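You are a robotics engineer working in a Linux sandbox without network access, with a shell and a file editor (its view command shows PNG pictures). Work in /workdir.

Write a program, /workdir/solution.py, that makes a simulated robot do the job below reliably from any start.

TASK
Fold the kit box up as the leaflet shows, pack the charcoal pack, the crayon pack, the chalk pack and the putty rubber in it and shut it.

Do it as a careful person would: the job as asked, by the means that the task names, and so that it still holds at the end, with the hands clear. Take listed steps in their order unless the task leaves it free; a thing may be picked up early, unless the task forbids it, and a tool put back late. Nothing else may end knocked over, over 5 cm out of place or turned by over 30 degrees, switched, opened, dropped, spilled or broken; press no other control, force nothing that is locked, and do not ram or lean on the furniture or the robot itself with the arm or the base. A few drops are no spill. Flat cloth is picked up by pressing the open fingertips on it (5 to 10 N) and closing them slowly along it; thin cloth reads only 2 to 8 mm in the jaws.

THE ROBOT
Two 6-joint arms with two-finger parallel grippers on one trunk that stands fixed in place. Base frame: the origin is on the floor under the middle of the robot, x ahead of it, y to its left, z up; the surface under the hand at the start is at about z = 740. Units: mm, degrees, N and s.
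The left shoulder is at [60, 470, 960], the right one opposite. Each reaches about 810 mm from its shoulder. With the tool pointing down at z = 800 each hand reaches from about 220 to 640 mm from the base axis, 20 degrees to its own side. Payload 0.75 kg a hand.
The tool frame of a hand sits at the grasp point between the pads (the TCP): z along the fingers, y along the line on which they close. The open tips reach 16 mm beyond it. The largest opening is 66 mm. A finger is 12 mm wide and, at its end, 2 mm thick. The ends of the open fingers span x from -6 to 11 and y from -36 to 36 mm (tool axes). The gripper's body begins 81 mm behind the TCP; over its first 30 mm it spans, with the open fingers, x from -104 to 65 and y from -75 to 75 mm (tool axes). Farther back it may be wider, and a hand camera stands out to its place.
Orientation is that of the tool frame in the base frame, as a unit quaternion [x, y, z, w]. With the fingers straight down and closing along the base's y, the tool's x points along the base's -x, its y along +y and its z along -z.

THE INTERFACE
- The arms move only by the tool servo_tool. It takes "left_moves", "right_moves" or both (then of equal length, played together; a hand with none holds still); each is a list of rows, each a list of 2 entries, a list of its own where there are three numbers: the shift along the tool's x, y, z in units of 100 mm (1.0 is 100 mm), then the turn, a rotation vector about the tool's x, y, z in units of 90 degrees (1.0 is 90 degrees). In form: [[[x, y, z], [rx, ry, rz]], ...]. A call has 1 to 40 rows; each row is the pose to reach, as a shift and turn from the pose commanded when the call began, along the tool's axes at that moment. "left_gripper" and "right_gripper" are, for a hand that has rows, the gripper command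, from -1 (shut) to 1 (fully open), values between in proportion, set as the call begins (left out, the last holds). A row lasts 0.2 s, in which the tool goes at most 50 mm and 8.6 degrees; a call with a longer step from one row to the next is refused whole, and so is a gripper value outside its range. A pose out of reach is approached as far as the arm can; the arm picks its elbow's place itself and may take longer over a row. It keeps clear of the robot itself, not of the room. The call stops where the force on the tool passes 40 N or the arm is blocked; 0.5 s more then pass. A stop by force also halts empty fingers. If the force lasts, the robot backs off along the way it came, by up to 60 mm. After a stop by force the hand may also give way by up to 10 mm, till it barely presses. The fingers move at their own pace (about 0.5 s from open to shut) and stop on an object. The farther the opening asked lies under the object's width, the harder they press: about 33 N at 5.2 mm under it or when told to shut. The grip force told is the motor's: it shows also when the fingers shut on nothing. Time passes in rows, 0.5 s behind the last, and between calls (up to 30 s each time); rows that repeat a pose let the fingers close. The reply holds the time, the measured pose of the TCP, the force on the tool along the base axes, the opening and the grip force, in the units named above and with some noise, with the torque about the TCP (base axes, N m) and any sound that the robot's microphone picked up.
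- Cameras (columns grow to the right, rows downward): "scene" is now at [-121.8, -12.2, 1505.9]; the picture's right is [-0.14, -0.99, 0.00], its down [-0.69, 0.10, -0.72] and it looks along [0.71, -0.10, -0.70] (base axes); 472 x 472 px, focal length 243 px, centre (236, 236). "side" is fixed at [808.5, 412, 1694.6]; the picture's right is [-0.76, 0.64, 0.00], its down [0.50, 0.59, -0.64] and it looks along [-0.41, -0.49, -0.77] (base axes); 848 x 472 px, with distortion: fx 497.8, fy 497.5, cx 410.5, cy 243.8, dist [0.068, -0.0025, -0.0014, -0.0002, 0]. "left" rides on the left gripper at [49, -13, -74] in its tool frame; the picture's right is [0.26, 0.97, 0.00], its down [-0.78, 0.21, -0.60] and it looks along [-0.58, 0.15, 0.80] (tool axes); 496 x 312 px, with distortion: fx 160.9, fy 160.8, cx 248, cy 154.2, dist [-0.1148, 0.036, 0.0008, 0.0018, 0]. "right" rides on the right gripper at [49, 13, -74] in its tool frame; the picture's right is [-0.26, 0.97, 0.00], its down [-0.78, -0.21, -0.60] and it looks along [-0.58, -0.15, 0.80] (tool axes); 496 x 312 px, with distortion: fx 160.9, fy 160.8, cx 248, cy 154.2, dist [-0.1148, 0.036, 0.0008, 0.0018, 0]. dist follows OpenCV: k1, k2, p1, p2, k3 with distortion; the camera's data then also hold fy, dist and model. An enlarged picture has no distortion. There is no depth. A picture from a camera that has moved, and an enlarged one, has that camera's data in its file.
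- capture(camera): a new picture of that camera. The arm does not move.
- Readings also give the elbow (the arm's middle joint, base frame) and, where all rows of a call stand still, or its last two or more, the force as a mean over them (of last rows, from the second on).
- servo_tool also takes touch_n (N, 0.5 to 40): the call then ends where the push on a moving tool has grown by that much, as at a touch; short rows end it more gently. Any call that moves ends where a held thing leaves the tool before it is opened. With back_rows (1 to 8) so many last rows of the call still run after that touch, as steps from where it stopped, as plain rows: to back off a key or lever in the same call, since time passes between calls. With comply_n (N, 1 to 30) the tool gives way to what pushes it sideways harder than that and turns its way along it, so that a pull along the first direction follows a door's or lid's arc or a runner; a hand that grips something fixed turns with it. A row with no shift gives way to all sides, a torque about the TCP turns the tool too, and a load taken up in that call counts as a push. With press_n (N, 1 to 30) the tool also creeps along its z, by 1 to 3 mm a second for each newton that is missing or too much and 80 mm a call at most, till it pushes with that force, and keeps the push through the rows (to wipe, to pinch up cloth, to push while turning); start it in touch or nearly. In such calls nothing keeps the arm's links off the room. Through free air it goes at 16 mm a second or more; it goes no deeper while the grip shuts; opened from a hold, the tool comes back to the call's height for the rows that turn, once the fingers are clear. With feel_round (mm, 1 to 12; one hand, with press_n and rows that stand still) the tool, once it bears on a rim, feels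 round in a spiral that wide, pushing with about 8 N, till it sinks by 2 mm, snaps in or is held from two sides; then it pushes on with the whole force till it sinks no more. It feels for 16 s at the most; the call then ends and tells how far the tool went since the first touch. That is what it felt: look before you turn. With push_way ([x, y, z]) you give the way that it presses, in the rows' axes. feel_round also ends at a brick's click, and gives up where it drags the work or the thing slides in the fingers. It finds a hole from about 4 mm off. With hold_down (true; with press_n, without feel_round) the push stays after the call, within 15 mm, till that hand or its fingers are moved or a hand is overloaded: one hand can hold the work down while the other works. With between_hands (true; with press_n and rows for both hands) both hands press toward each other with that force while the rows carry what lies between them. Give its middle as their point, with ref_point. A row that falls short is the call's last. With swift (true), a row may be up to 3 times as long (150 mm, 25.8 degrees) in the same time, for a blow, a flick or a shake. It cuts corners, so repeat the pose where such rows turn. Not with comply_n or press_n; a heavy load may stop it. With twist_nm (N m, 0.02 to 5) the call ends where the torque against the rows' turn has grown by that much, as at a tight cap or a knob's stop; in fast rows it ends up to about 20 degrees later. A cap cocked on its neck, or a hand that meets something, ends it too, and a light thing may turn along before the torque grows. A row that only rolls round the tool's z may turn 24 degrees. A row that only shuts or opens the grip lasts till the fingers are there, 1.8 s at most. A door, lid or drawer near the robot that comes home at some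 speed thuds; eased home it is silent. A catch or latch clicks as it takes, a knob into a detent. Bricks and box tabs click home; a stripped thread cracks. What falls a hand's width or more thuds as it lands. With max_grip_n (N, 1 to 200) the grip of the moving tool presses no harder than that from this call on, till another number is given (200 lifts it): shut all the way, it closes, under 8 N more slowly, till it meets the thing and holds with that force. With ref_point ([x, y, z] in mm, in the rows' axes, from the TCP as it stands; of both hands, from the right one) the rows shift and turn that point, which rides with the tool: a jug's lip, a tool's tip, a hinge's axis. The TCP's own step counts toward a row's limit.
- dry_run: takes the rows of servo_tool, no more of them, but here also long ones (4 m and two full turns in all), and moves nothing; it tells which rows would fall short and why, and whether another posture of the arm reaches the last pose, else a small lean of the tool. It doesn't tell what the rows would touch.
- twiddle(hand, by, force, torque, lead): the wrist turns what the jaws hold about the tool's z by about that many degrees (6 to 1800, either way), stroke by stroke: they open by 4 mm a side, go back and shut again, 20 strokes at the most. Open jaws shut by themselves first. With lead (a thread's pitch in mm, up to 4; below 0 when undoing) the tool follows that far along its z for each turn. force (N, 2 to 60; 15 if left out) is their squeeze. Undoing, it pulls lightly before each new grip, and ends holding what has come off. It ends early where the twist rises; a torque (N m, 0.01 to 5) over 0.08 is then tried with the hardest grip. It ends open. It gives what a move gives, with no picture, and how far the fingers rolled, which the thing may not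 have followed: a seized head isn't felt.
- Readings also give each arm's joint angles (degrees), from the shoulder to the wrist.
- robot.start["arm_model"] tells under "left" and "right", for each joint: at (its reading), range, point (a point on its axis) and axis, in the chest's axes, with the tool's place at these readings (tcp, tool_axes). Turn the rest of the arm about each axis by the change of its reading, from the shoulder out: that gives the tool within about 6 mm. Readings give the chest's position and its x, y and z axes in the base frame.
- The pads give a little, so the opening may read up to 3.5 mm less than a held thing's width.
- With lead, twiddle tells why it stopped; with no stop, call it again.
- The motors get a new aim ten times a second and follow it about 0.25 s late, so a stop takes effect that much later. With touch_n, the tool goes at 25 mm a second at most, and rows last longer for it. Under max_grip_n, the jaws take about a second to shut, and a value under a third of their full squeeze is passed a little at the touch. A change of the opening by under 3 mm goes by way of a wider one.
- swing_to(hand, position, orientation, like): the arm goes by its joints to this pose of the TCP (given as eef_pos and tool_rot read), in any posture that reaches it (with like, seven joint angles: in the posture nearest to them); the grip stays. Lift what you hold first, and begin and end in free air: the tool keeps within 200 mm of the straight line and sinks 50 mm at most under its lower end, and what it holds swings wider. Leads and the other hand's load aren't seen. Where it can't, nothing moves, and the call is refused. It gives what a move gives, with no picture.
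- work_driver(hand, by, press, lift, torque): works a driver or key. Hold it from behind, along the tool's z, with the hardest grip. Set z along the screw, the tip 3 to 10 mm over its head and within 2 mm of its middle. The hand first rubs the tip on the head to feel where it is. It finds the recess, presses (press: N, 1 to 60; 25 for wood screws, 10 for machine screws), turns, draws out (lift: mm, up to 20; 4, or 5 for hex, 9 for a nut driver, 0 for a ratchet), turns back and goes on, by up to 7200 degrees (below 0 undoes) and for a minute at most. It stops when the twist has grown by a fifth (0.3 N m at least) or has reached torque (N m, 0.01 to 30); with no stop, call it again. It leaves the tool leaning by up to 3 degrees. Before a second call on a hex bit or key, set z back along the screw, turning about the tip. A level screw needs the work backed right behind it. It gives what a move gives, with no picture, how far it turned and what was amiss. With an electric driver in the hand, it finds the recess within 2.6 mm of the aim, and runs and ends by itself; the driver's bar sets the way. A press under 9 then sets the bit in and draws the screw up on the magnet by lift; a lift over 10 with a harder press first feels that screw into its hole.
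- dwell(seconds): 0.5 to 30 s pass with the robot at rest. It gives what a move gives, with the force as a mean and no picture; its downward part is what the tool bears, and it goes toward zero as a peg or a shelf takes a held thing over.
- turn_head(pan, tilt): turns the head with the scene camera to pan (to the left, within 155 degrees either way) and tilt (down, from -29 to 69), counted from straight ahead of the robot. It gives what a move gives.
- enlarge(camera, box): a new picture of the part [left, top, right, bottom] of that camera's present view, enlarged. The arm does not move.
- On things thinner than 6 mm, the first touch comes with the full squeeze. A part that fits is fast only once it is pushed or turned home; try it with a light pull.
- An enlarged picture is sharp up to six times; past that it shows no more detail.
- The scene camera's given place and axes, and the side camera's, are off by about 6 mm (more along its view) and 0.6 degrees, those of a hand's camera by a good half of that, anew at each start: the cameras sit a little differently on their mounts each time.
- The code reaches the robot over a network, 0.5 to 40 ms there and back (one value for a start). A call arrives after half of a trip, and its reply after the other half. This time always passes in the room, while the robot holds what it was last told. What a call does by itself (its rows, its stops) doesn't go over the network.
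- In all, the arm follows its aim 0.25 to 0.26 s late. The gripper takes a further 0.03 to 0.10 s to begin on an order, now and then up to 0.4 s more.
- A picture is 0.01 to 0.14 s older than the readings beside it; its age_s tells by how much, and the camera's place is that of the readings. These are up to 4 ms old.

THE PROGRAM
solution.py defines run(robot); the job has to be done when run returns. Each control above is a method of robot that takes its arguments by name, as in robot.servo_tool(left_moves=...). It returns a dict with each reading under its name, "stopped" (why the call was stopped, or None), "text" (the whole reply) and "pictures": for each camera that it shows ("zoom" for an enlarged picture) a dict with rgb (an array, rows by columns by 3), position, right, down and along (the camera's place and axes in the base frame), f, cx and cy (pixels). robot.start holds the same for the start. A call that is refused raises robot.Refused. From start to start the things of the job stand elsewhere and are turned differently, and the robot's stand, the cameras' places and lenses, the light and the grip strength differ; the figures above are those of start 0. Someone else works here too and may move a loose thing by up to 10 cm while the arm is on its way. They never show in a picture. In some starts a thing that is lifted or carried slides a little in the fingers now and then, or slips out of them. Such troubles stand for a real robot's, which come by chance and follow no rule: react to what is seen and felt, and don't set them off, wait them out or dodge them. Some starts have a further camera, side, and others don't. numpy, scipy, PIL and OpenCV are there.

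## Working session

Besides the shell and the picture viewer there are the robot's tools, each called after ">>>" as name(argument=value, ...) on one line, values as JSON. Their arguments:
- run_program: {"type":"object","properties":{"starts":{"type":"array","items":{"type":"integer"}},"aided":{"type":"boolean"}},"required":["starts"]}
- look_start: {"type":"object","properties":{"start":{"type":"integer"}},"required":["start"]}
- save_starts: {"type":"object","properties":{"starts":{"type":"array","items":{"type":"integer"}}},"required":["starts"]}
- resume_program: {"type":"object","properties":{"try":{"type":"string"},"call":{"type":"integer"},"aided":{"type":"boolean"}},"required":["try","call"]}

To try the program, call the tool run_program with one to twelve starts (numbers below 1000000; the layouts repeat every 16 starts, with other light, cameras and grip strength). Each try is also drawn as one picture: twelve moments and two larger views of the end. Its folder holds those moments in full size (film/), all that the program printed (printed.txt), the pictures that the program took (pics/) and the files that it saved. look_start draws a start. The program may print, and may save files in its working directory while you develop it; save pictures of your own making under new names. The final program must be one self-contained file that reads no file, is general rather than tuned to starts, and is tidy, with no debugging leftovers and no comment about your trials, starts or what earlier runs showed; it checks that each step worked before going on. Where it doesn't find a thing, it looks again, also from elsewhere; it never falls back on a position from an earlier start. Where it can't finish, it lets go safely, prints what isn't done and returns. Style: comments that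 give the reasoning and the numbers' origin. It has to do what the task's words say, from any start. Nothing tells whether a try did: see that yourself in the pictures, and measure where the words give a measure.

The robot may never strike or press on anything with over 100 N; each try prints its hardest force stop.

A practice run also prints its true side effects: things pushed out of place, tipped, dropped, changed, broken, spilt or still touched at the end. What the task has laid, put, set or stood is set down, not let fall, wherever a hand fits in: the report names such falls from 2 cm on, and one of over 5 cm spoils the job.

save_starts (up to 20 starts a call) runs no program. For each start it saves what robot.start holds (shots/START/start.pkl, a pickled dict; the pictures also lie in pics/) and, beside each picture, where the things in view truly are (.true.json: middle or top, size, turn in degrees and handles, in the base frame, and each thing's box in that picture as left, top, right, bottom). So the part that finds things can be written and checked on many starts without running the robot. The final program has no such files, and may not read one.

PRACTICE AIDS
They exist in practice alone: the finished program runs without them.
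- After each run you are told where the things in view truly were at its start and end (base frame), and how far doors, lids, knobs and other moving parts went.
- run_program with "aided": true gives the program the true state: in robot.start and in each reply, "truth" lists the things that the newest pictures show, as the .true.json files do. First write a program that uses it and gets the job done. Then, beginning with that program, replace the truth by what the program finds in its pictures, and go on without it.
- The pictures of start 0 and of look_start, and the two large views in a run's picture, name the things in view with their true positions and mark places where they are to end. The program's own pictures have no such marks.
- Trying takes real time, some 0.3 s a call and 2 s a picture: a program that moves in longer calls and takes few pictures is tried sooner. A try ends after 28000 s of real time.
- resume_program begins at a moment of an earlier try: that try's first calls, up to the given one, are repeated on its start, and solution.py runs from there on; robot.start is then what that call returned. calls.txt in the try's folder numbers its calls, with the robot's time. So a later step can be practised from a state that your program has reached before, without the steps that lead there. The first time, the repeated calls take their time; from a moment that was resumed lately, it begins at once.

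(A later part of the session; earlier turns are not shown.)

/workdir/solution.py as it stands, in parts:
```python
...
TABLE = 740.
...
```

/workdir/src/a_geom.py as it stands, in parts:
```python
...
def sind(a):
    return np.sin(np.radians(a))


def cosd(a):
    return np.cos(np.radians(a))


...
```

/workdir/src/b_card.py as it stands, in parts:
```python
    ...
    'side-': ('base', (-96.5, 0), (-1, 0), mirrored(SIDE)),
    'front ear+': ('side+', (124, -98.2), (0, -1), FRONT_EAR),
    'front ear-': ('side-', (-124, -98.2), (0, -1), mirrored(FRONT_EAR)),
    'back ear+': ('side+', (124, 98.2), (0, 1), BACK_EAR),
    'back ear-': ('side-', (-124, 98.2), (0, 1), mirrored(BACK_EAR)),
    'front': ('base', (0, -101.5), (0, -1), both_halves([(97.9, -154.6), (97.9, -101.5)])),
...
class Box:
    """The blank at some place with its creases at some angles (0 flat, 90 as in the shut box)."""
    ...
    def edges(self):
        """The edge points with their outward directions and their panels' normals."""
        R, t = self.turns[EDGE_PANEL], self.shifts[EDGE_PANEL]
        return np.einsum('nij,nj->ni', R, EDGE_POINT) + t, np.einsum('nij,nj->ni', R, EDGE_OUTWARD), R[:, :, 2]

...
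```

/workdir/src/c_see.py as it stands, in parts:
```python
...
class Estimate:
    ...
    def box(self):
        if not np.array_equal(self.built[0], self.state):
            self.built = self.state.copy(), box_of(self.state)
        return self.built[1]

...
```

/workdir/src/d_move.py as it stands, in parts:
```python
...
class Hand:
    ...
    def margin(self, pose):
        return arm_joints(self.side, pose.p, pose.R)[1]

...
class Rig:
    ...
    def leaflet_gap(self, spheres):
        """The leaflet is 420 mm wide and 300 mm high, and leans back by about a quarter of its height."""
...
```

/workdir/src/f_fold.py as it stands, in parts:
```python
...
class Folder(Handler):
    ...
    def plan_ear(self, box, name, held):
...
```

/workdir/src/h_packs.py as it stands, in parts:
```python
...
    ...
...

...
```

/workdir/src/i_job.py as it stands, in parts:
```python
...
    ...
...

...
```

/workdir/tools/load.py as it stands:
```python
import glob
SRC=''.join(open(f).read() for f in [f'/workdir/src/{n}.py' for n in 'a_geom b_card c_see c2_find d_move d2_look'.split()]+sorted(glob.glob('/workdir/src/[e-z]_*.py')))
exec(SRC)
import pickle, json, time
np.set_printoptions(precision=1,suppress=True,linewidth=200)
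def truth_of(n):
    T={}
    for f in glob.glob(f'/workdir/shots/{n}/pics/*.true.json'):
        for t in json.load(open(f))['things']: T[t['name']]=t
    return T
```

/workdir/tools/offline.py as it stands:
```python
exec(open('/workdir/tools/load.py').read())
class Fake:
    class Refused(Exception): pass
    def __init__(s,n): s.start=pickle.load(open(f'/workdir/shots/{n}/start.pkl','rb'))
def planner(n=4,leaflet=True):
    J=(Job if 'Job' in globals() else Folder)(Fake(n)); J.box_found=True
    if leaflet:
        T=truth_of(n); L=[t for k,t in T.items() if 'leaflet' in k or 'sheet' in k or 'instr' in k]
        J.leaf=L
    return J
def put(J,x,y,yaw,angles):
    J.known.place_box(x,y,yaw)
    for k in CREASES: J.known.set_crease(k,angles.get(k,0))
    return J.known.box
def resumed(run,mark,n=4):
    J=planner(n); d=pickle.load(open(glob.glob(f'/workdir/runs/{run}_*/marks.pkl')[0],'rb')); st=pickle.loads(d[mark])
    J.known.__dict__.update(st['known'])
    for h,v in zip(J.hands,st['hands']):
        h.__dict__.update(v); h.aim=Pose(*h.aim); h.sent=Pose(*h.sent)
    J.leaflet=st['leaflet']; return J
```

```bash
        """Pushes an ear round its upright crease with the shut fingers, tips first."""
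        box = self.known.box
''')
s=s.replace('''        stages = [(angle, box.but({name: angle})) for angle in (25, 60, 100, held)]
''','''        stages = [(angle, box.but({name: angle})) for angle in (25, 60, 100, held) if angle > start]
''')
s=s.replace('''            if PANELS[ear][0] == name:           # their feet were pressed on the front and back walls
                self.known.set_crease(ear, -10, 15)''','''            if PANELS[ear][0] == name:           # their feet were pressed on the front and back walls
                self.known.set_crease(ear, -18, 15)''')
a=s.index("    def plan_press(")
s=s[:a]+'''    def plan_press(self, box, u=0):
        return self.best([Plan(hand, [(tip_at(box.at(u, -96.5, 58), R), box)], 30, abs(tilt) / 3)
                          for hand, tilt, flip in product(self.hands, (0, 12, -12), (1, -1))
                          for R in [tilted(box.way(1, 0), 0, flip) @ about_y(tilt)]], NAMES)

    def press_front(self, u):
        """Presses on the front wall's top with both fingertips, which takes the tabs through their slots."""
        plan = self.plan_press(self.known.box, u)
        hand, top = plan.hand, plan.stations[0][0]
        self.make_room(plan)
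        self.arrive((hand, shifted(top, -30 * UP), plan.opening))
        self.move(hand, [shifted(top, 10 * UP), top], step=12)
        for force in (14, 28):
            self.move(hand, [top._replace(push=-force * UP)] * 4)
        self.trace(hand, 'pressed', FRONT, True)
        self.move(hand, [top, hand.backed(top)])
        for name in FRONT:
            self.known.set_crease(name, 90, 4)
'''
open(p,'w').write(s)

p='src/g_lid.py'; s=open(p).read()
s=s.replace("self.known.set_crease('back', 33, 6)","self.known.set_crease('back', 13, 6)")
s=s.replace("        self.mark('ready')\n","")
s=s.replace("\n\nJob = Closer\n","")
s=s.replace("range(int(first) + 1, len(SWING))], 0,","range(min(int(first) + 1, 4), len(SWING))], 0,")
open(p,'w').write(s)
E
cat > src/h_packs.py <<'E'


# ---------------------------------------------------------------------------------------------------- packing
# Where the blank and the low-leaning hands pass while it is folded, with its front toward +y: x and y from, to.
WORK_ZONE = np.array([(190, 635, -390, 270), (275, 560, 270, 360), (305, 530, 360, 460)])
# The rows of packs lie across the box.  They keep clear of the wings (|u| < 78) and of the flap as it is tucked in
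# (v > -64), and leave 11 mm between them for a fingertip.  For each pack: its middle toward the robot, and its yaw.
ROWS = [(36, {'charcoal pack': (0, 0)}), (52, {'crayon pack': (25, 0)}),
        (46, {'chalk pack': (31, 0), 'putty rubber': (-42, 90)})]


def carried(pose, pack, goal):
    """The pose that is to the pack at the goal as this one is to the pack here."""
    R = goal.axes @ pack.axes.T
    return Pose(goal.origin + R @ (pose.p - pack.origin), R @ pose.R)


class Packer(Closer):

    def seek(self, name):
        """Looks for a pack with the scene camera, and then with the hands', also where the plate or the box hide it."""
        self.overview()
        box = self.known.box
        spots = [(hand, np.array([x, y * hand.side, TABLE])) for x, y in
                 ((215, 420), (215, 200), (560, 480), (600, 200), (380, 560), (300, 50)) for hand in self.hands]
        for hand, spot in spots + [(hand, box.at(0, 0)) for hand in self.hands]:
            if name in self.packs:
                return
            self.park(self.other(hand))
            for pose in self.viewpoints(hand, [spot], 1):
                self.travel(hand, pose, OPEN, height=85)
                self.note_packs(self.picture(hand.name), [name])
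        if name not in self.packs:
            raise Trouble('the %s is not to be seen' % name)

    def plan_carry(self, pack, goals, box):
        """The grip across a pack that also lets the hand lay it down at one of the goals (pack, cost), either way round."""
        plans = []
        for hand, axis, flip, lean, off in product(self.hands, (1, 0), (1, -1), (0, 10, -10, 20, -20, 32, -32), (0, .18, -.18)):
            tip = pack.origin + off * pack.size[1 - axis] * pack.axes[:, 1 - axis] + (4 + 5.5 * abs(sind(lean))) * UP
            take = tip_at(tip, tool_frame(-UP, flip * pack.axes[:, axis]) @ about_y(lean))
            if pack.size[axis] < OPEN - 10 and hand.margin(take) > 0:
                plans += [Plan(hand, [(take, box), (carried(take, pack, laid), box)], pack.size[axis] + 6,
                               cost + abs(lean) / 5 + 10 * abs(off), laid)
                          for goal, cost in goals for laid in (goal, Pack(goal.name, goal.origin, goal.yaw + 180))]
        return self.best(plans, [pack.name, 'base', 'lid', 'front', 'top', 'inner'][:6 if box.angles['front'] < 8 else 3])

    def measure(self, hand, pack):
        """Enters where the hand's camera shows a pack to be, near where it is thought to be."""
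        view = self.picture(hand.name)
        found = fit_pack(view, view.pose(self.known.state), pack, self.known.box)
        if found is None:
            self.packs.pop(pack.name, None)
            raise Trouble('the %s is not where it was' % pack.name)
        self.packs[pack.name] = found
        return found

    def carry(self, name, goals):
        """Picks a pack up and lays it down at one of the goals."""
        for _ in range(3):
            pack = self.packs[name]
            plan = self.plan_carry(pack, goals, self.known.box)
            hand, take = plan.hand, plan.stations[0][0]
            self.make_room(plan)
            self.bring([(hand, hand.backed(take), OPEN)])
            found = self.measure(hand, pack)
            take = carried(take, pack, Pack(name, found.origin, pack.yaw + wrap(found.yaw - pack.yaw, 180)))
            if np.linalg.norm(found.origin - pack.origin) < 12 and abs(wrap(found.yaw - pack.yaw, 180)) < 12:
                break
        else:
            raise Trouble('the %s does not stay where it is' % name)
        width = plan.opening - 6
        wide = max([opening for opening in np.minimum(width + np.array([12, 18, 26]), OPEN)
                    if self.room(hand.spheres(take, opening), touched=[name, 'base', 'lid']) > 0], default=plan.opening)
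        self.move(hand, [shifted(take, 25 * UP)], wide)
        self.lower(hand, take)
        self.move(hand, [take] * 7, 0, max_grip_n=20)
        self.trace(hand, 'gripped ' + name)
        centres, radii = self.packs.pop(name).spheres()
        hand.load = Load(((centres - take.p) @ take.R, radii), width, take)
        self.set_down(hand, plan.stations[1][0])
        self.measure(hand, plan.make)

    def lower(self, hand, pose):
        """Goes down to a pose, and makes sure that nothing has held the hand up."""
        self.move(hand, [pose] * 2, step=10)
        if hand.now.p[2] > pose.p[2] + 7:
            raise Trouble('the %s hand has met something' % hand.name)

    def check_load(self, hand):
        """The pads give by up to 3.5 mm."""
        if not -6 < hand.width - hand.load.width < 4:
            raise Trouble('the pack is not in the %s hand' % hand.name)

    def set_down(self, hand, put):
        """Carries the load, no higher than it must, and lays it down at a pose."""
        def above(pose):
            return hand.backed(pose) if self.in_box(pose.p) else hand.in_reach(shifted(pose, 35 * UP))

        self.check_load(hand)
        self.move(hand, [above(shifted(hand.aim, min(0, hand.load.taken.p[2] - hand.aim.p[2]) * UP))], step=14)
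        self.check_load(hand)
        self.bring([(hand, above(put), None)])
        self.check_load(hand)
        if self.in_box(put.p):
            self.lower(hand, shifted(put, 40 * UP))                  # just below the walls' top
        self.lower(hand, shifted(put, 6 * UP))
        self.move(hand, [put._replace(push=-2 * UP)] * 2, step=3)
        self.trace(hand, 'laid')
        self.release(hand)

    def release(self, hand):
        hand.load = None
        self.move(hand, [shifted(hand.aim, 0)] * 3, hand.width + 9, max_grip_n=200)
        self.move(hand, [shifted(hand.aim, 22 * UP), hand.backed(hand.aim)], step=14)
        self.move(hand, [hand.aim], OPEN)

    def in_box(self, point):
        return self.known.box.angles['side+'] > 45 and np.all(np.abs(self.known.box.local(point)[:2]) < 100)

    def intrusion(self, pack, goal):
        """How far a pack reaches into the work zone, or into the way by which the box is to slide to a goal."""
        box, (x, y, _) = self.known.box, pack.spheres()[0].T[..., None]
        y, (x0, x1, y0, y1) = y * np.sign(goal.way(0, -1)[1]), WORK_ZONE.T
        return max(np.max(np.min([x - x0, x1 - x, y - y0, y1 - y], 0)) + 9,
                   30 - min(np.min(box.toward(goal, k).gaps(pack.spheres())) for k in np.linspace(0, 1, 7)))

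    def free_spots(self, name, goal):
        """The free spots on the table (pack, cost) that are most out of the way, near the pack and easy to reach."""
        here, (near, right, left), found = self.packs[name], self.table, []
        for x, y, yaw in product(range(250, 631, 38), range(-630, 631, 30), (0, 90)):
            pack = Pack(name, (x, y, TABLE), yaw)
            spheres, corners = pack.spheres(), pack.corners()
            if (abs(y) > 280 and corners[:, 0].min() > max(near + 15, 225) and self.leaflet_gap(spheres) > 45
                    and right + 15 < corners[:, 1].min() and corners[:, 1].max() < left - 15
                    and all(np.min(other.gaps(spheres)) > 35 for other in self.packs.values() if other is not here)
                    and np.min(self.known.box.gaps(spheres)) > 30):
                reach = np.linalg.norm((pack.origin - shoulder(np.sign(y)))[:2])
                found.append((pack, max(self.intrusion(pack, goal), -15) / 3 + max(abs(reach - 400) - 110, 0) / 10
                              + np.linalg.norm(pack.origin - here.origin) / 80 + 30 * (y * here.origin[1] < 0)))
        return sorted(found, key=lambda spot: spot[1])[:10]

    def set_aside(self, name, goal):
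        """Moves a pack to a free spot.  One that no hand can grip is slid there, or part of the way, under the fingertips."""
        spots = self.free_spots(name, goal)
        try:
            return self.carry(name, spots)
        except NoPlan:
            pack, box = self.packs[name], self.known.box
        top = pack.at([0, 0, 1])
        plan = self.best([Plan(hand, [(shut_tip(top + k * 70 * unit(goal - top), R), box) for k in (0, 1)], 0, cost)
                          for hand in self.hands for goal in [np.array([400, 450 * hand.side, top[2]])]
                          for R, cost in leaning(hand, top, (0, 20, 35, 50), (0, 30, -30))], [name])
        hand, (start, end) = plan.hand, [pose for pose, _ in plan.stations]
        self.make_room(plan)
        self.bring([(hand, hand.backed(start), 0)])
        self.move(hand, [shifted(start, 8 * UP), start._replace(push=-8 * UP), end._replace(push=-8 * UP)], step=12)
        self.move(hand, [end, hand.backed(end)])
        del self.packs[name]

    def slots(self, box):
        """Where each pack is to lie.  Each hand fills the rows at its own end of the box."""
        if not self.stowed:
            self.rows = sorted(ROWS, key=lambda row: np.mean([box.local(self.packs[name].origin)[1] > 0 for name in row[1]])
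                               + .1 * ('crayon pack' in row[1]) * np.sign(-box.local(self.packs['crayon pack'].origin)[1]))
        slots, v, near = {}, -64, -np.sign(box.way(1, 0)[0])
        for width, row in self.rows:
            slots.update({name: Pack(name, box.at(near * u, v + width / 2, CARD_TOP), box.yaw + yaw)
                          for name, (u, yaw) in row.items()})
            v += width + 11
        return slots

    def stow(self, name):
        self.stowed.pop(name, None)
        self.carry(name, [(self.slots(self.known.box)[name], 0)])
        self.enter(self.packs[name])

    def enter(self, pack):
        """Counts a pack as stowed if it lies clear of where the wings and the flap come down."""
        box = self.known.box
        u, v, _ = box.local(pack.corners()).T
        if np.all((np.abs(u) < 84) & (v > -73) & (v < 102)):
            self.stowed[pack.name] = box.local(pack.origin), pack.yaw - box.yaw
E
python - <<'E'
p='/workdir/src/d_move.py'; s=open(p).read()
s=s.replace('''Pose = namedtuple('Pose', 'p R push', defaults=[np.zeros(3)])
''','''Pose = namedtuple('Pose', 'p R push', defaults=[np.zeros(3)])
# A pack in a hand: spheres round it in the tool frame, its width between the pads, and the pose in which it was taken.
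Load = namedtuple('Load', 'spheres width taken')
''')
s=s.replace("        self.load = None                 # spheres round a pack that it carries, in the tool frame\n","        self.load = None\n")
s=s.replace("self.load[0] @ pose.R.T]), np.r_[radii, self.load[1]]","self.load.spheres[0] @ pose.R.T]), np.r_[radii, self.load.spheres[1]]")
open(p,'w').write(s)
p='/workdir/src/a_geom.py'; s=open(p).read()
s=s.replace("from collections import namedtuple","from collections import Counter, namedtuple").replace("from scipy.optimize import least_squares\n","")
s=s.replace("from itertools import product","from functools import partial\nfrom itertools import product")
open(p,'w').write(s)
E
cat > src/i_job.py <<'E'


# ---------------------------------------------------------------------------------------------------- the job
# For each kind of panel: the angle at which it is to rest, the least that will do, and what is added to the angle at
# which it is held for the give of fingers and box.  The wings lean in a little, so as to pass the sides; the flap
# stays short of square, since only its rubbing on the inner wall keeps the lid shut.
FOLDS = {'side': (89, 85.5, 4), 'ear': (84, 68, 0), 'wing': (98, 90, -1), 'flap': (77, 66, -1)}
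# How the front wall and the lid may stand after a step, whether it has worked or not.
FRONT_STATES = [dict(zip(FRONT, angles)) for angles in ((0, 0, 6), (42, 1, 10), (50, 53, 50), (90, 80, 100), (90, 90, 90))]
LID_STATES = [dict(back=back, lid=lid) for back, lid in ((0, 0), (13, 0), (30, 15), (50, 25), (50, 50), (70, 55), (88, 63),
                                                         (88, 78), (89, 91))]
# A step: its name, the creases that it moves (None if it leaves the box alone), a function that raises NoPlan for a box
# on which it cannot be done, and the function that does it.
Step = namedtuple('Step', 'name creases plan act')
MOST_TRIES = 7


class Job(Packer):
    """Looks at the box, takes the step that is due by the leaflet, and looks again."""

    def __init__(self, robot):
        super().__init__(robot)
        self.tries, self.held, self.folded = Counter(), {}, set()
        self.looked = self.placed = self.squared = self.front_home = self.packed = False
        self.presses, self.step = 0, None

    def panel_steps(self, names):
        """Steps for those of the panels that do not stand yet, the ones far from the robot first."""
        box, steps = self.known.box, []
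        for name in sorted(names, key=lambda name: -box.crease(name)[0][0]):
            angle, (wanted, least, give) = box.angles[name], FOLDS[name.strip('+-').split()[-1]]
            if angle >= least:
                self.folded.add(name)
            # A crease has some play, which other steps take up.
            if name in self.folded and angle > least - 15:
                continue
            held = held_for(wanted) + give
            if name in self.held and angle > wanted - 25:
                held = min(self.held[name] + 1.3 * (wanted - angle), 172)
            creases = [crease for crease in CREASES if hangs_on(crease, name) or crease == PANELS[name][0]]
            if 'ear' in name and angle < -20 and self.tries['hook ' + name] <= 1 + self.tries['fold ' + name]:
                steps.append(Step('hook ' + name, creases, partial(self.plan_hook, name=name), partial(self.hook_ear, name)))
            elif 'ear' not in name and angle < 5:
                steps.append(Step('crack ' + name, [name], partial(self.plan_panel, name=name, held=held),
                                  partial(self.crack, name)))
            else:
                plan = partial(self.plan_ear if 'ear' in name else self.plan_sweep, name=name, held=held)
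                steps.append(Step('fold ' + name, creases, plan, partial(self.fold, name, wanted, held)))
        return steps

    def plan_panel(self, box, name, held):
        """A place for a crack has to do for the sweep too; the crack shoves the box by 10 mm."""
        self.plan_crack(box, name)
        shoved = box.origin - 10 * box.crease(name)[1]
        self.plan_sweep(Box(*shoved[:2], box.yaw, {**box.angles, name: 11}), name, held)

    def fold(self, name, wanted, held):
        (self.fold_ear if 'ear' in name else self.sweep)(name, wanted, held)
        self.held[name] = held

    def front_steps(self):
        angles = self.known.box.angles
        upright = angles['front'] > 80 and angles['top'] > 55
        # The wall would spring open if its tabs were not in, so after three rolls that counts without the two clicks.
        if upright and self.presses and (self.clicks >= 2 or self.tries['roll the front'] >= 3):
            self.front_home = True
            for name in CREASES:
                if name in FRONT or 'side' in name or 'front ear' in name:
                    self.known.set_crease(name, 89.5, .7)
            return []
        if upright and self.presses < 3:
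            return [Step('press the front', FRONT, self.plan_press, self.press)]
        if not self.squared and angles['front'] < 70:
            return [Step('square the sides', ['side+', 'side-'], self.plan_square, self.square)]
        if angles['front'] > 28:
            return [Step('roll the front', FRONT, self.plan_roll, self.roll)]
        if angles['front'] + angles['inner'] < 4.5 and self.tries['crack inner'] < 2 * self.tries['raise the front'] + 3:
            return [Step('crack inner', FRONT, partial(self.plan_crack, name='inner'), partial(self.crack, 'inner'))]
        return [Step('raise the front', FRONT, self.plan_raise, self.raise_front)]

    def square(self):
        self.square_sides()
        self.squared = True

    def roll(self):
        self.plan_roll(self.known.box)
        self.presses, self.squared = 0, False
        self.roll_front()

    def press(self):
        self.press_front((0, 45, -45)[self.presses])                 # the middle, then over each tab
        self.presses += 1

    def plan_rest(self, box):
        """The box stays where it is packed, so the place has to do for all that is left."""
        for name, slot in self.slots(box).items():
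            if name not in self.stowed:
                self.plan_carry(slot, [(slot, 0)], box)
        self.plan_lift(box)
        self.plan_shut(box.but({'back': 13}))

    def plan_shut(self, box):
        self.plan_swing(box)
        self.plan_tuck(box)

    def pack(self, name):
        box = self.known.box
        if not self.stowed:
            self.plan_rest(box)
        slot = self.slots(box)[name]
        self.plan_carry(slot, [(slot, 0)], box)
        try:
            self.stow(name)
        except NoPlan:                   # it takes a leaning grip where it lies, and an upright one in the box
            self.set_aside(name, box)

    def count_packs(self):
        """All four packs have to be seen in the box before it is shut."""
        views = self.look()
        for name in PACKS:
            found = [fit_pack(view, view.pose(self.known.state), self.packs[name], self.known.box) for view in views]
            if not any(found):
                del self.stowed[name], self.packs[name]
        self.packed = len(self.stowed) == len(PACKS)

    def pack_steps(self):
        for name in self.slots(self.known.box):
            if name not in self.stowed:
                return [Step('pack the ' + name, None, self.plan_rest, partial(self.pack, name))]
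        return [] if self.packed else [Step('count the packs', None, None, self.count_packs)]

    def lid_steps(self):
        angles = self.known.box.angles
        if angles['back'] > 80 and angles['back'] + angles['lid'] > 176:
            return []
        if angles['back'] + angles['lid'] < 8:
            return [Step('lift the lid', ['back', 'lid'], self.plan_lift, self.lift_lid)]
        return [Step('shut the lid', ['back', 'lid', 'flap'], self.plan_shut, self.shut_lid)]

    def due(self):
        """The steps that may come next."""
        missing = [name for name in PACKS if name not in self.packs]
        if missing:
            return [Step('find the ' + missing[0], None, None, partial(self.seek, missing[0]))]
        if not self.front_home or len(self.folded) < 9:
            home = self.places()[0]
            for name, pack in self.packs.items():
                if self.intrusion(pack, home) > 12 and self.tries['move the ' + name] < 3:
                    return [Step('move the ' + name, None, None, partial(self.set_aside, name, home))]
        steps = []
        if not self.front_home:
            steps = (self.panel_steps(['side+', 'side-']) or self.panel_steps([name for name in CREASES if 'ear' in name])
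                     or self.front_steps())
        if not self.packed:
            steps = steps or self.panel_steps(['wing+', 'wing-', 'flap']) or self.pack_steps()
        return steps or self.lid_steps()

    def places(self):
        """Places for the box between the arms and clear of the leaflet, those with most room for both arms first."""
        box = self.known.box
        toward, found = np.sign(box.way(0, -1)[1]), []
        for x, y, yaw in product(range(350, 451, 10), (60, 30, 95), (0, -10, 10)):
            place = Box(x, toward * y, 90 + toward * (90 + yaw), box.angles)
            if self.leaflet_gap((place.edges()[0], 0)) > 14 and x - 130 > self.table[0]:
                found.append((abs(x - 424) / 10 + abs(y - 58) / 20 + abs(yaw) / 4, place))
        if not found:
            raise Trouble('there is no room for the box')
        return [place for _, place in sorted(found, key=lambda entry: entry[0])]

    def relocate(self, steps):
        """Slides the box to where one of the steps can be done, if possible even when it lands a little off."""
        box = self.known.box
        packs = [pack for name, pack in self.packs.items() if name not in self.stowed]
        places = [place for place in self.places() if all(
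            np.min(box.toward(place, k).gaps(pack.spheres())) > 6 for pack in packs for k in (.25, .5, .75, 1))]
        for errors, step, place in product(((-5, 5), (0,)), [step for step in steps if step.plan], places):
            if self.placed and np.abs(place.edges()[0] - box.edges()[0]).max() < 6:
                continue
            try:
                for error in errors:
                    step.plan(Box(place.origin[0] + error, place.origin[1], place.yaw, box.angles))
            except NoPlan:
                continue
            for share in (1, .6, .3):    # a long way may take more than one hold
                try:
                    self.drag(box.toward(place, share))
                except NoPlan:
                    continue
                self.placed = share == 1
                return
        raise Trouble('there is no place where the hands can ' + steps[0].name)

    def take(self, steps):
        """Does the first of the steps that can be done where the box is, or else moves the box."""
        for step in steps:
            self.step, self.failures = step, self.tries[step.name]
            if self.failures >= MOST_TRIES:
                return False
            if self.placed or not step.plan:
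                self.tries[step.name] += 1
                self.looked = step.creases is None
                try:
                    step.act()
                    self.step = None
                    return True
                except NoPlan:
                    if not step.plan:
                        raise
                    self.tries[step.name] -= 1
        self.step, self.failures, self.looked = None, 0, False
        self.tries['move the box to ' + steps[0].name] += 1
        if self.tries['move the box to ' + steps[0].name] > MOST_TRIES:
            return False
        self.relocate(steps)
        return True

    def withdraw(self):
        """After trouble: a pack goes back to where it was taken, the fingers let go, and the hands rise."""
        for hand in self.hands:
            hand.restart()
        for hand in self.hands:
            if hand.load and hand.width > 12:
                try:
                    self.set_down(hand, hand.load.taken)
                except Trouble:
                    self.drop_off(hand)
            hand.load = None
        for hand, shift in product(sorted(self.hands, key=lambda hand: -hand.opening), (0, 15, 30, 35)):
            try:
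                if not shift and hand.opening < hand.width + 1 and hand.width > 1.5:
                    self.move(hand, [hand.aim] * 3, min(hand.width + 20, OPEN), max_grip_n=200)
                elif shift and hand.aim.p[2] < TABLE + 200 and self.clearance(hand, hand.aim) < 60:
                    self.move(hand, [hand.in_reach(shifted(hand.aim, shift * unit(UP - .5 * hand.aim.R[:, 2])))], max_grip_n=200)
            except Trouble:
                pass

    def drop_off(self, hand):
        """Lays a load that cannot be taken anywhere down right under the hand."""
        try:
            self.move(hand, [hand.in_reach(shifted(hand.aim, (hand.load.taken.p[2] - hand.aim.p[2]) * UP))], touch_n=12)
        except Trouble:
            pass
        try:
            self.release(hand)
        except Trouble:
            pass

    def advance(self):
        """Looks if need be and takes one step; False when there is none to take."""
        if not self.tints:
            self.calibrate()
        elif not self.looked:
            self.look(LID_STATES if self.packed else [] if self.front_home or not self.tries['crack inner'] else FRONT_STATES)
        self.looked = True
        steps = self.due()
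        self.left = [step.name for step in steps]
        return bool(steps) and self.take(steps)

    def work(self):
        self.left, troubles = ['find the box'], 0
        while troubles < 40:
            try:
                if not self.advance():
                    break
            except Trouble as trouble:
                print('%s: %s' % (self.step.name if self.step else 'between steps', trouble))
                for name in self.step and self.step.creases or ():
                    self.known.loosen(CREASE_AT + CREASES.index(name), 12)
                self.withdraw()
                self.looked, self.step, troubles = False, None, troubles + 1
        try:
            self.park_both()
        except Trouble:
            self.withdraw()
        print('Not done: %s, and what comes after that.' % ', '.join(self.left) if self.left else 'The box is packed and shut.')


def run(robot):
    Job(robot).work()
E
cat > /tmp/sim.py <<'E'
# dry walk through the state machine: planners only, ideal outcomes
exec(open('/workdir/tools/offline.py').read())
import sys
LEAF={0:(712,-140,-3),1:(668,20,-2),2:(655,120,-8),3:(650,230,0),4:(675,-20,2),5:(668,90,-12),6:(556,-30,-6),7:(600,-40,-5),8:(668,-30,3),9:(662,-215,1),10:(655,60,-10),11:(650,10,-4),12:(621,50,0),13:(630,-110,-3),14:(587,-10,-5),15:(574,0,6)}
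TAB={0:(185,-720,488),1:(264,-604,596),2:(185,-500,700),3:(185,-492,724),4:(264,-668,545),5:(185,-512,688),6:(185,-556,620),7:(185,-616,584),8:(185,-656,536),9:(185,-692,508),10:(268,-552,628),11:(185,-596,596),12:(185,-580,632),13:(185,-656,540),14:(185,-590,610),15:(185,-552,636)}
class Sim(Job):
    def say(s,t): s.out.append(t)
    def setp(s,b): s.known.place_box(*b.origin[:2],b.yaw)
    def calibrate(s): s.tints={'a':1}
    def look(s,g=()): return []
    def withdraw(s): pass
    def park_both(s): pass
    def drag(s,g): s.plan_drag(s.known.box,g); s.setp(g); s.say('DRAG(%.0f,%.0f,%.0f)'%(*g.origin[:2],g.yaw))
    def crack(s,n):
        b=s.known.box; s.plan_crack(b,n); s.known.place_box(*(b.origin-10*b.crease(n)[1])[:2],b.yaw); s.known.set_crease(n,11)
    def sweep(s,n,w,h):
        s.plan_sweep(s.known.box,n,h); s.known.set_crease(n,w); s.say(n)
        for e in CREASES:
            if PANELS[e][0]==n: s.known.set_crease(e,-25 if 'front' in e else -16)
    def hook_ear(s,n): s.plan_hook(s.known.box,n); s.known.set_crease(n,3)
    def fold_ear(s,n,w,h): s.plan_ear(s.known.box,n,h); s.known.set_crease(n,w); s.say(n[0]+'e'+n[-1])
    def square_sides(s): s.plan_square(s.known.box)
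    def raise_front(s): s.plan_raise(s.known.box); s.known.set_crease('front',42); s.say('raise')
    def roll_front(s):
        s.plan_roll(s.known.box); s.say('roll')
        for k in FRONT: s.known.set_crease(k,90)
    def press_front(s,u): s.plan_press(s.known.box,u); s.clicks=2
    def carry(s,n,goals):
        p=s.plan_carry(s.packs[n],goals,s.known.box); s.packs[n]=p.make
        s.say('%s>%s(%.0f,%.0f,lean%.0f)'%(n[:4],p.hand.name[0],*p.make.origin[:2],np.degrees(np.arccos(-p.stations[0][0].R[2,2].clip(-1,1)))))
    def make_room(s,p): s.say('NUDGE'); raise SystemExit
    def count_packs(s): s.packed=True
    def lift_lid(s): s.plan_lift(s.known.box); s.known.set_crease('back',13)
    def shut_lid(s): s.plan_shut(s.known.box); s.known.set_crease('back',90); s.known.set_crease('lid',90)
for n in map(int,sys.argv[1:]):
    J=Sim(Fake(n)); J.box_found=True; T=truth_of(n); J.out=[]; t0=time.time()
    put(J,*T['kit box']['centre'][:2],T['kit box']['yaw'],{})
    J.packs={k:Pack(k,(*T[k]['centre'][:2],TABLE),T[k]['yaw']) for k in PACKS}
    x,y,a=LEAF[n]; J.leaflet=np.array([x,y,TABLE]),np.array([cosd(a),sind(a),0]); J.table=TAB[n]
    try: J.work()
    except SystemExit: pass
    print(n,' '.join(J.out),'%.0fs'%(time.time()-t0),flush=True)
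E
export OMP_NUM_THREADS=1 OPENBLAS_NUM_THREADS=1; timeout 550 python /tmp/sim.py 4 0 2 > /tmp/a.txt 2>&1 & timeout 550 python /tmp/sim.py 3 6 > /tmp/b.txt 2>&1; wait; cat /tmp/a.txt /tmp/b.txt | uniq -c | cut -c1-900
```

```text
      1 The box is packed and shut.
      1 4 char>l(516,510,lean0) DRAG(420,60,-180) side- DRAG(440,60,-180) side+ fe- be- be+ fe+ raise roll wing- flap DRAG(420,95,-180) wing+ char>l(420,141,lean0) cray>l(395,86,lean10) chal>r(389,26,lean10) putt>r(462,26,lean32) 46s
      1 The box is packed and shut.
      1 0 char>l(592,390,lean0) cray>l(478,360,lean0) cray>l(402,360,lean0) cray>l(402,360,lean10) DRAG(420,60,-180) side- side+ fe- be- be+ fe+ raise roll wing- flap wing+ char>l(420,106,lean0) cray>l(395,51,lean0) chal>r(389,-9,lean10) putt>r(462,-9,lean20) 26s
      1 The box is packed and shut.
      1 2 cray>l(478,510,lean0) chal>r(440,-450,lean0) putt>r(554,-450,lean32) DRAG(420,60,180) side- side+ fe- be- fe+ be+ raise roll wing- flap wing+ char>l(420,106,lean10) cray>l(395,51,lean0) chal>r(389,-9,lean10) putt>r(462,-9,lean20) 25s
      1 The box is packed and shut.
      1 3 chal>r(592,-420,lean0) putt>r(592,-330,lean0) DRAG(420,-60,0) side+ side- fe+ be+ fe- be- raise roll wing+ flap wing- chal>r(389,-101,lean0) putt>r(462,-101,lean0) cray>l(395,-41,lean20) char>l(420,14,lean10) 29s
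      1 The box is packed and shut.
      1 6 chal>r(516,-450,lean0) putt>r(402,-450,lean0) DRAG(380,60,180) side- DRAG(420,60,170) side+ fe- fe+ be+ DRAG(400,95,170) be- raise roll wing- flap DRAG(420,95,180) wing+ char>l(430,141,lean0) cray>l(405,86,lean0) chal>r(399,26,lean10) putt>r(472,26,lean20) 46s
```

```bash
cd /workdir && python - <<'E'
p='src/h_packs.py'; s=open(p).read()
s=s.replace("(275, 560, 270, 360), (305, 530, 360, 460)])","(275, 560, 270, 350), (335, 505, 350, 390)])")
s=s.replace("range(250, 631, 38), range(-630, 631, 30)","range(260, 631, 37), range(-620, 621, 20)")
s=s.replace("max(self.intrusion(pack, goal), -15) / 3","max(self.intrusion(pack, goal), -15) / 2")
s=s.replace("def free_spots(self, name, goal):","def free_spots(self, name, goal):")
open(p,'w').write(s)
p='src/i_job.py'; s=open(p).read()
s=s.replace("MOST_TRIES = 7\n","""MOST_TRIES = 7
# Where the base best lies (x, and y toward its front) for both arms to reach all of the blank, and later all of the box.
FOLDING_PLACE, PACKING_PLACE = (424, 60), (404, 25)
""")
s=s.replace("        self.presses, self.step = 0, None\n","        self.presses, self.step, self.home = 0, None, FOLDING_PLACE\n")
s=s.replace('''    def pack_steps(self):
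''','''    def pack_steps(self):
        if self.home != PACKING_PLACE:
            self.home, self.placed = PACKING_PLACE, False
''')
s=s.replace("product(range(350, 451, 10), (60, 30, 95), (0, -10, 10))","product(range(354, 455, 10), (25, 60, 90), (0, -10, 10))")
s=s.replace("abs(x - 424) / 10 + abs(y - 58) / 20 + abs(yaw) / 4","abs(x - self.home[0]) / 10 + abs(y - self.home[1]) / 20 + abs(yaw) / 4")
s=s.replace('''            if self.placed and np.abs(place.edges()[0] - box.edges()[0]).max() < 6:
                continue
            try:
                for error in errors:
                    step.plan(Box(place.origin[0] + error, place.origin[1], place.yaw, box.angles))
            except NoPlan:
                continue
''','''            there = np.abs(place.edges()[0] - box.edges()[0]).max() < 8
            try:
                for error in errors:
                    step.plan(Box(place.origin[0] + error, place.origin[1], place.yaw, box.angles))
            except NoPlan:
                continue
            if there and not self.placed:
                self.placed = self.looked = True
                return
''')
open(p,'w').write(s)
E
export OMP_NUM_THREADS=1 OPENBLAS_NUM_THREADS=1; timeout 570 python /tmp/sim.py 0 1 5 7 8 9 10 > /tmp/a.txt 2>&1 & timeout 570 python /tmp/sim.py 11 12 13 14 15 6 > /tmp/b.txt 2>&1; wait; cat /tmp/a.txt /tmp/b.txt | grep -v "^The box" | uniq -c | cut -c1-900
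```

```text
      1 0 char>l(371,440,lean0) cray>l(556,420,lean0) DRAG(424,60,-180) side- side+ fe- be- be+ fe+ raise roll wing- flap wing+ DRAG(404,25,-180) char>l(404,71,lean0) cray>l(379,16,lean0) chal>r(373,-44,lean0) putt>r(446,-44,lean10) 31s
      1 1 cray>l(371,440,lean0) chal>r(408,-440,lean0) putt>r(556,-440,lean20) DRAG(424,60,180) side- DRAG(434,60,180) side+ fe- be- fe+ be+ raise roll wing- flap DRAG(424,90,180) wing+ DRAG(404,25,180) char>l(404,71,lean0) cray>l(379,16,lean0) chal>r(373,-44,lean0) putt>r(446,-44,lean10) 38s
      1 5 chal>r(445,-440,lean0) putt>r(556,-440,lean0) DRAG(424,60,180) side- side+ fe- be- fe+ be+ raise roll wing- flap wing+ DRAG(404,25,180) char>l(404,71,lean0) cray>l(379,16,lean0) chal>r(373,-44,lean0) putt>r(446,-44,lean10) 25s
      1 7 putt>r(408,-440,lean20) DRAG(424,60,180) side- side+ fe- fe+ be+ DRAG(424,90,170) be- raise roll wing- flap DRAG(424,90,180) wing+ DRAG(404,25,180) char>l(404,71,lean20) cray>l(379,16,lean32) chal>r(373,-44,lean0) putt>r(446,-44,lean10) 35s
      1 8 char>l(408,440,lean0) cray>l(556,420,lean0) DRAG(424,60,-180) side- side+ fe- be- be+ fe+ raise roll wing- flap wing+ DRAG(404,25,-180) char>l(404,71,lean0) cray>l(379,16,lean0) chal>r(373,-44,lean0) putt>r(446,-44,lean10) 24s
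      1 9 char>l(371,440,lean0) cray>l(556,420,lean0) chal>r(519,-600,lean0) DRAG(424,60,180) side- side+ fe- be- fe+ be+ raise roll wing- flap wing+ DRAG(404,25,180) char>l(404,71,lean0) cray>l(379,16,lean0) chal>r(373,-44,lean0) putt>r(446,-44,lean10) 28s
      1 10 cray>l(482,440,lean0) chal>r(445,-440,lean0) DRAG(424,60,180) side- DRAG(444,60,180) side+ fe- fe+ be+ DRAG(424,90,180) be- raise roll wing- flap DRAG(424,90,180) wing+ DRAG(404,25,180) char>l(404,71,lean0) cray>l(379,16,lean0) chal>r(373,-44,lean0) putt>r(446,-44,lean20) 36s
      1 11 char>l(408,440,lean0) chal>r(556,-440,lean0) DRAG(424,60,180) side- side+ fe- be- fe+ be+ raise roll wing- flap wing+ DRAG(404,25,180) char>l(404,71,lean0) cray>l(379,16,lean0) chal>r(373,-44,lean0) putt>r(446,-44,lean10) 32s
      1 12 cray>l(556,420,lean10) chal>r(445,-440,lean0) DRAG(424,60,-180) side- side+ fe- be+ fe+ DRAG(424,90,-180) be- raise roll wing- flap wing+ DRAG(404,25,-180) char>l(404,71,lean0) cray>l(379,16,lean0) chal>r(373,-44,lean0) putt>r(446,-44,lean10) 28s
      1 13 char>l(371,440,lean0) cray>l(556,420,lean0) putt>r(334,-580,lean32) DRAG(424,60,-180) side- side+ fe- be+ fe+ DRAG(424,90,-180) be- raise roll wing- flap wing+ DRAG(404,25,-180) char>l(404,71,lean0) cray>l(379,16,lean0) chal>r(373,-44,lean0) putt>r(446,-44,lean0) 28s
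      1 14 char>l(408,440,lean0) cray>l(556,420,lean0) putt>r(371,-460,lean0) DRAG(414,60,-180) side- side+ fe- be+ fe+ DRAG(424,90,-190) be- raise roll wing- flap DRAG(424,90,-180) wing+ DRAG(404,25,-180) char>l(404,71,lean0) cray>l(379,16,lean0) chal>r(373,-44,lean0) putt>r(446,-44,lean10) 36s
      1 15 cray>l(408,440,lean0) DRAG(384,60,-180) side- DRAG(414,60,-180) side+ fe- be+ fe+ DRAG(404,60,-190) be- raise roll wing- flap DRAG(424,90,-180) wing+ DRAG(404,25,-180) char>l(404,71,lean0) cray>l(379,16,lean0) chal>r(373,-44,lean0) putt>r(446,-44,lean10) 40s
      7 between steps: there is no place where the hands can fold back ear+
      1 Not done: fold back ear+, and what comes after that.
      1 6 chal>r(556,-440,lean0) putt>r(445,-440,lean0) DRAG(374,60,180) side- DRAG(414,60,170) side+ fe- fe+ DRAG(394,90,170) be- 48s
```

```bash
cd /workdir && cat > /tmp/t4.py <<'E'
exec(open('/workdir/tools/offline.py').read())
J=planner(6); J.leaflet=np.array([556,-30,TABLE]),np.array([cosd(-6),sind(-6),0])
A={'side+':89,'side-':89,'front ear+':84,'front ear-':84,'back ear+':-16,'back ear-':-16}
for name in ('back ear+','back ear-'):
  print(name)
  for yaw in (165,170,175,180,185):
    for y in (25,60,90,130):
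        row=''
        for x in range(364,445,10):
            b=put(J,x,y,yaw,A); ok=J.leaflet_gap((b.edges()[0],0))>10
            if not ok: row+='   L'; continue
            try:
                s,h=J.plan_ear(b,name,141); row+='%4.0f'%min(s.hand.margin(p) for p,_ in s.stations)
            except NoPlan as e: row+='   .' if 'no hand' in str(e) else '   p'
        print(yaw,'%3d'%y,row)
E
export OMP_NUM_THREADS=1 OPENBLAS_NUM_THREADS=1; python /tmp/t4.py
```

```text
back ear+
165  25    .   .   .   .   .   .   .   L   L
165  60    .   .   .   .   .   .   .   .   L
165  90    .   .   .   .   .   .   .   .   L
165 130    .   .   .   .   .   .   .   .   3
170  25    .   .   .   .   .   .   .   L   L
170  60    .   .   .   .   .   .   .   L   L
170  90    .   .   .   .   .   .   .   5   L
170 130    .   .   .   .   .   .   .   6   L
175  25    .   .   .   .   .   L   L   L   L
175  60    .   .   .   .   .   L   L   L   L
175  90    .   .   .   .   .   8   L   L   L
175 130    .   .   .   .   .   8   L   L   L
180  25    .   .   .   L   L   L   L   L   L
180  60    .   .   .   L   L   L   L   L   L
180  90    .   .   .   L   L   L   L   L   L
180 130    .   .   .   L   L   L   L   L   L
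185  25    L   L   L   L   L   L   L   L   L
185  60    L   L   L   L   L   L   L   L   L
185  90    L   L   L   L   L   L   L   L   L
185 130    .   L   L   L   L   L   L   L   L
back ear-
165  25   11  12  10   7   .   .   .   L   L
165  60    6   3   9   .   .   .   .   .   L
165  90   10   8   9   3   4   6   7   .   L
165 130   13  14  10  11  12   9  10   .   .
170  25   11   9   .   .   .   .   .   L   L
170  60   12   .   .   .   .   .   .   L   L
170  90   12   .   .   1   2   .   .   .   L
170 130   13  11   9  10  12   .   .   .   L
175  25    .   .   .   .   .   L   L   L   L
175  60    .   .   .   .   .   L   L   L   L
175  90    .   .   .   .   .   .   L   L   L
175 130    6   7   8   .   .   .   L   L   L
180  25    .   .   .   L   L   L   L   L   L
180  60    .   .   .   L   L   L   L   L   L
180  90    .   .   .   L   L   L   L   L   L
180 130    4   5   .   L   L   L   L   L   L
185  25    L   L   L   L   L   L   L   L   L
185  60    L   L   L   L   L   L   L   L   L
185  90    L   L   L   L   L   L   L   L   L
185 130    .   L   L   L   L   L   L   L   L
```

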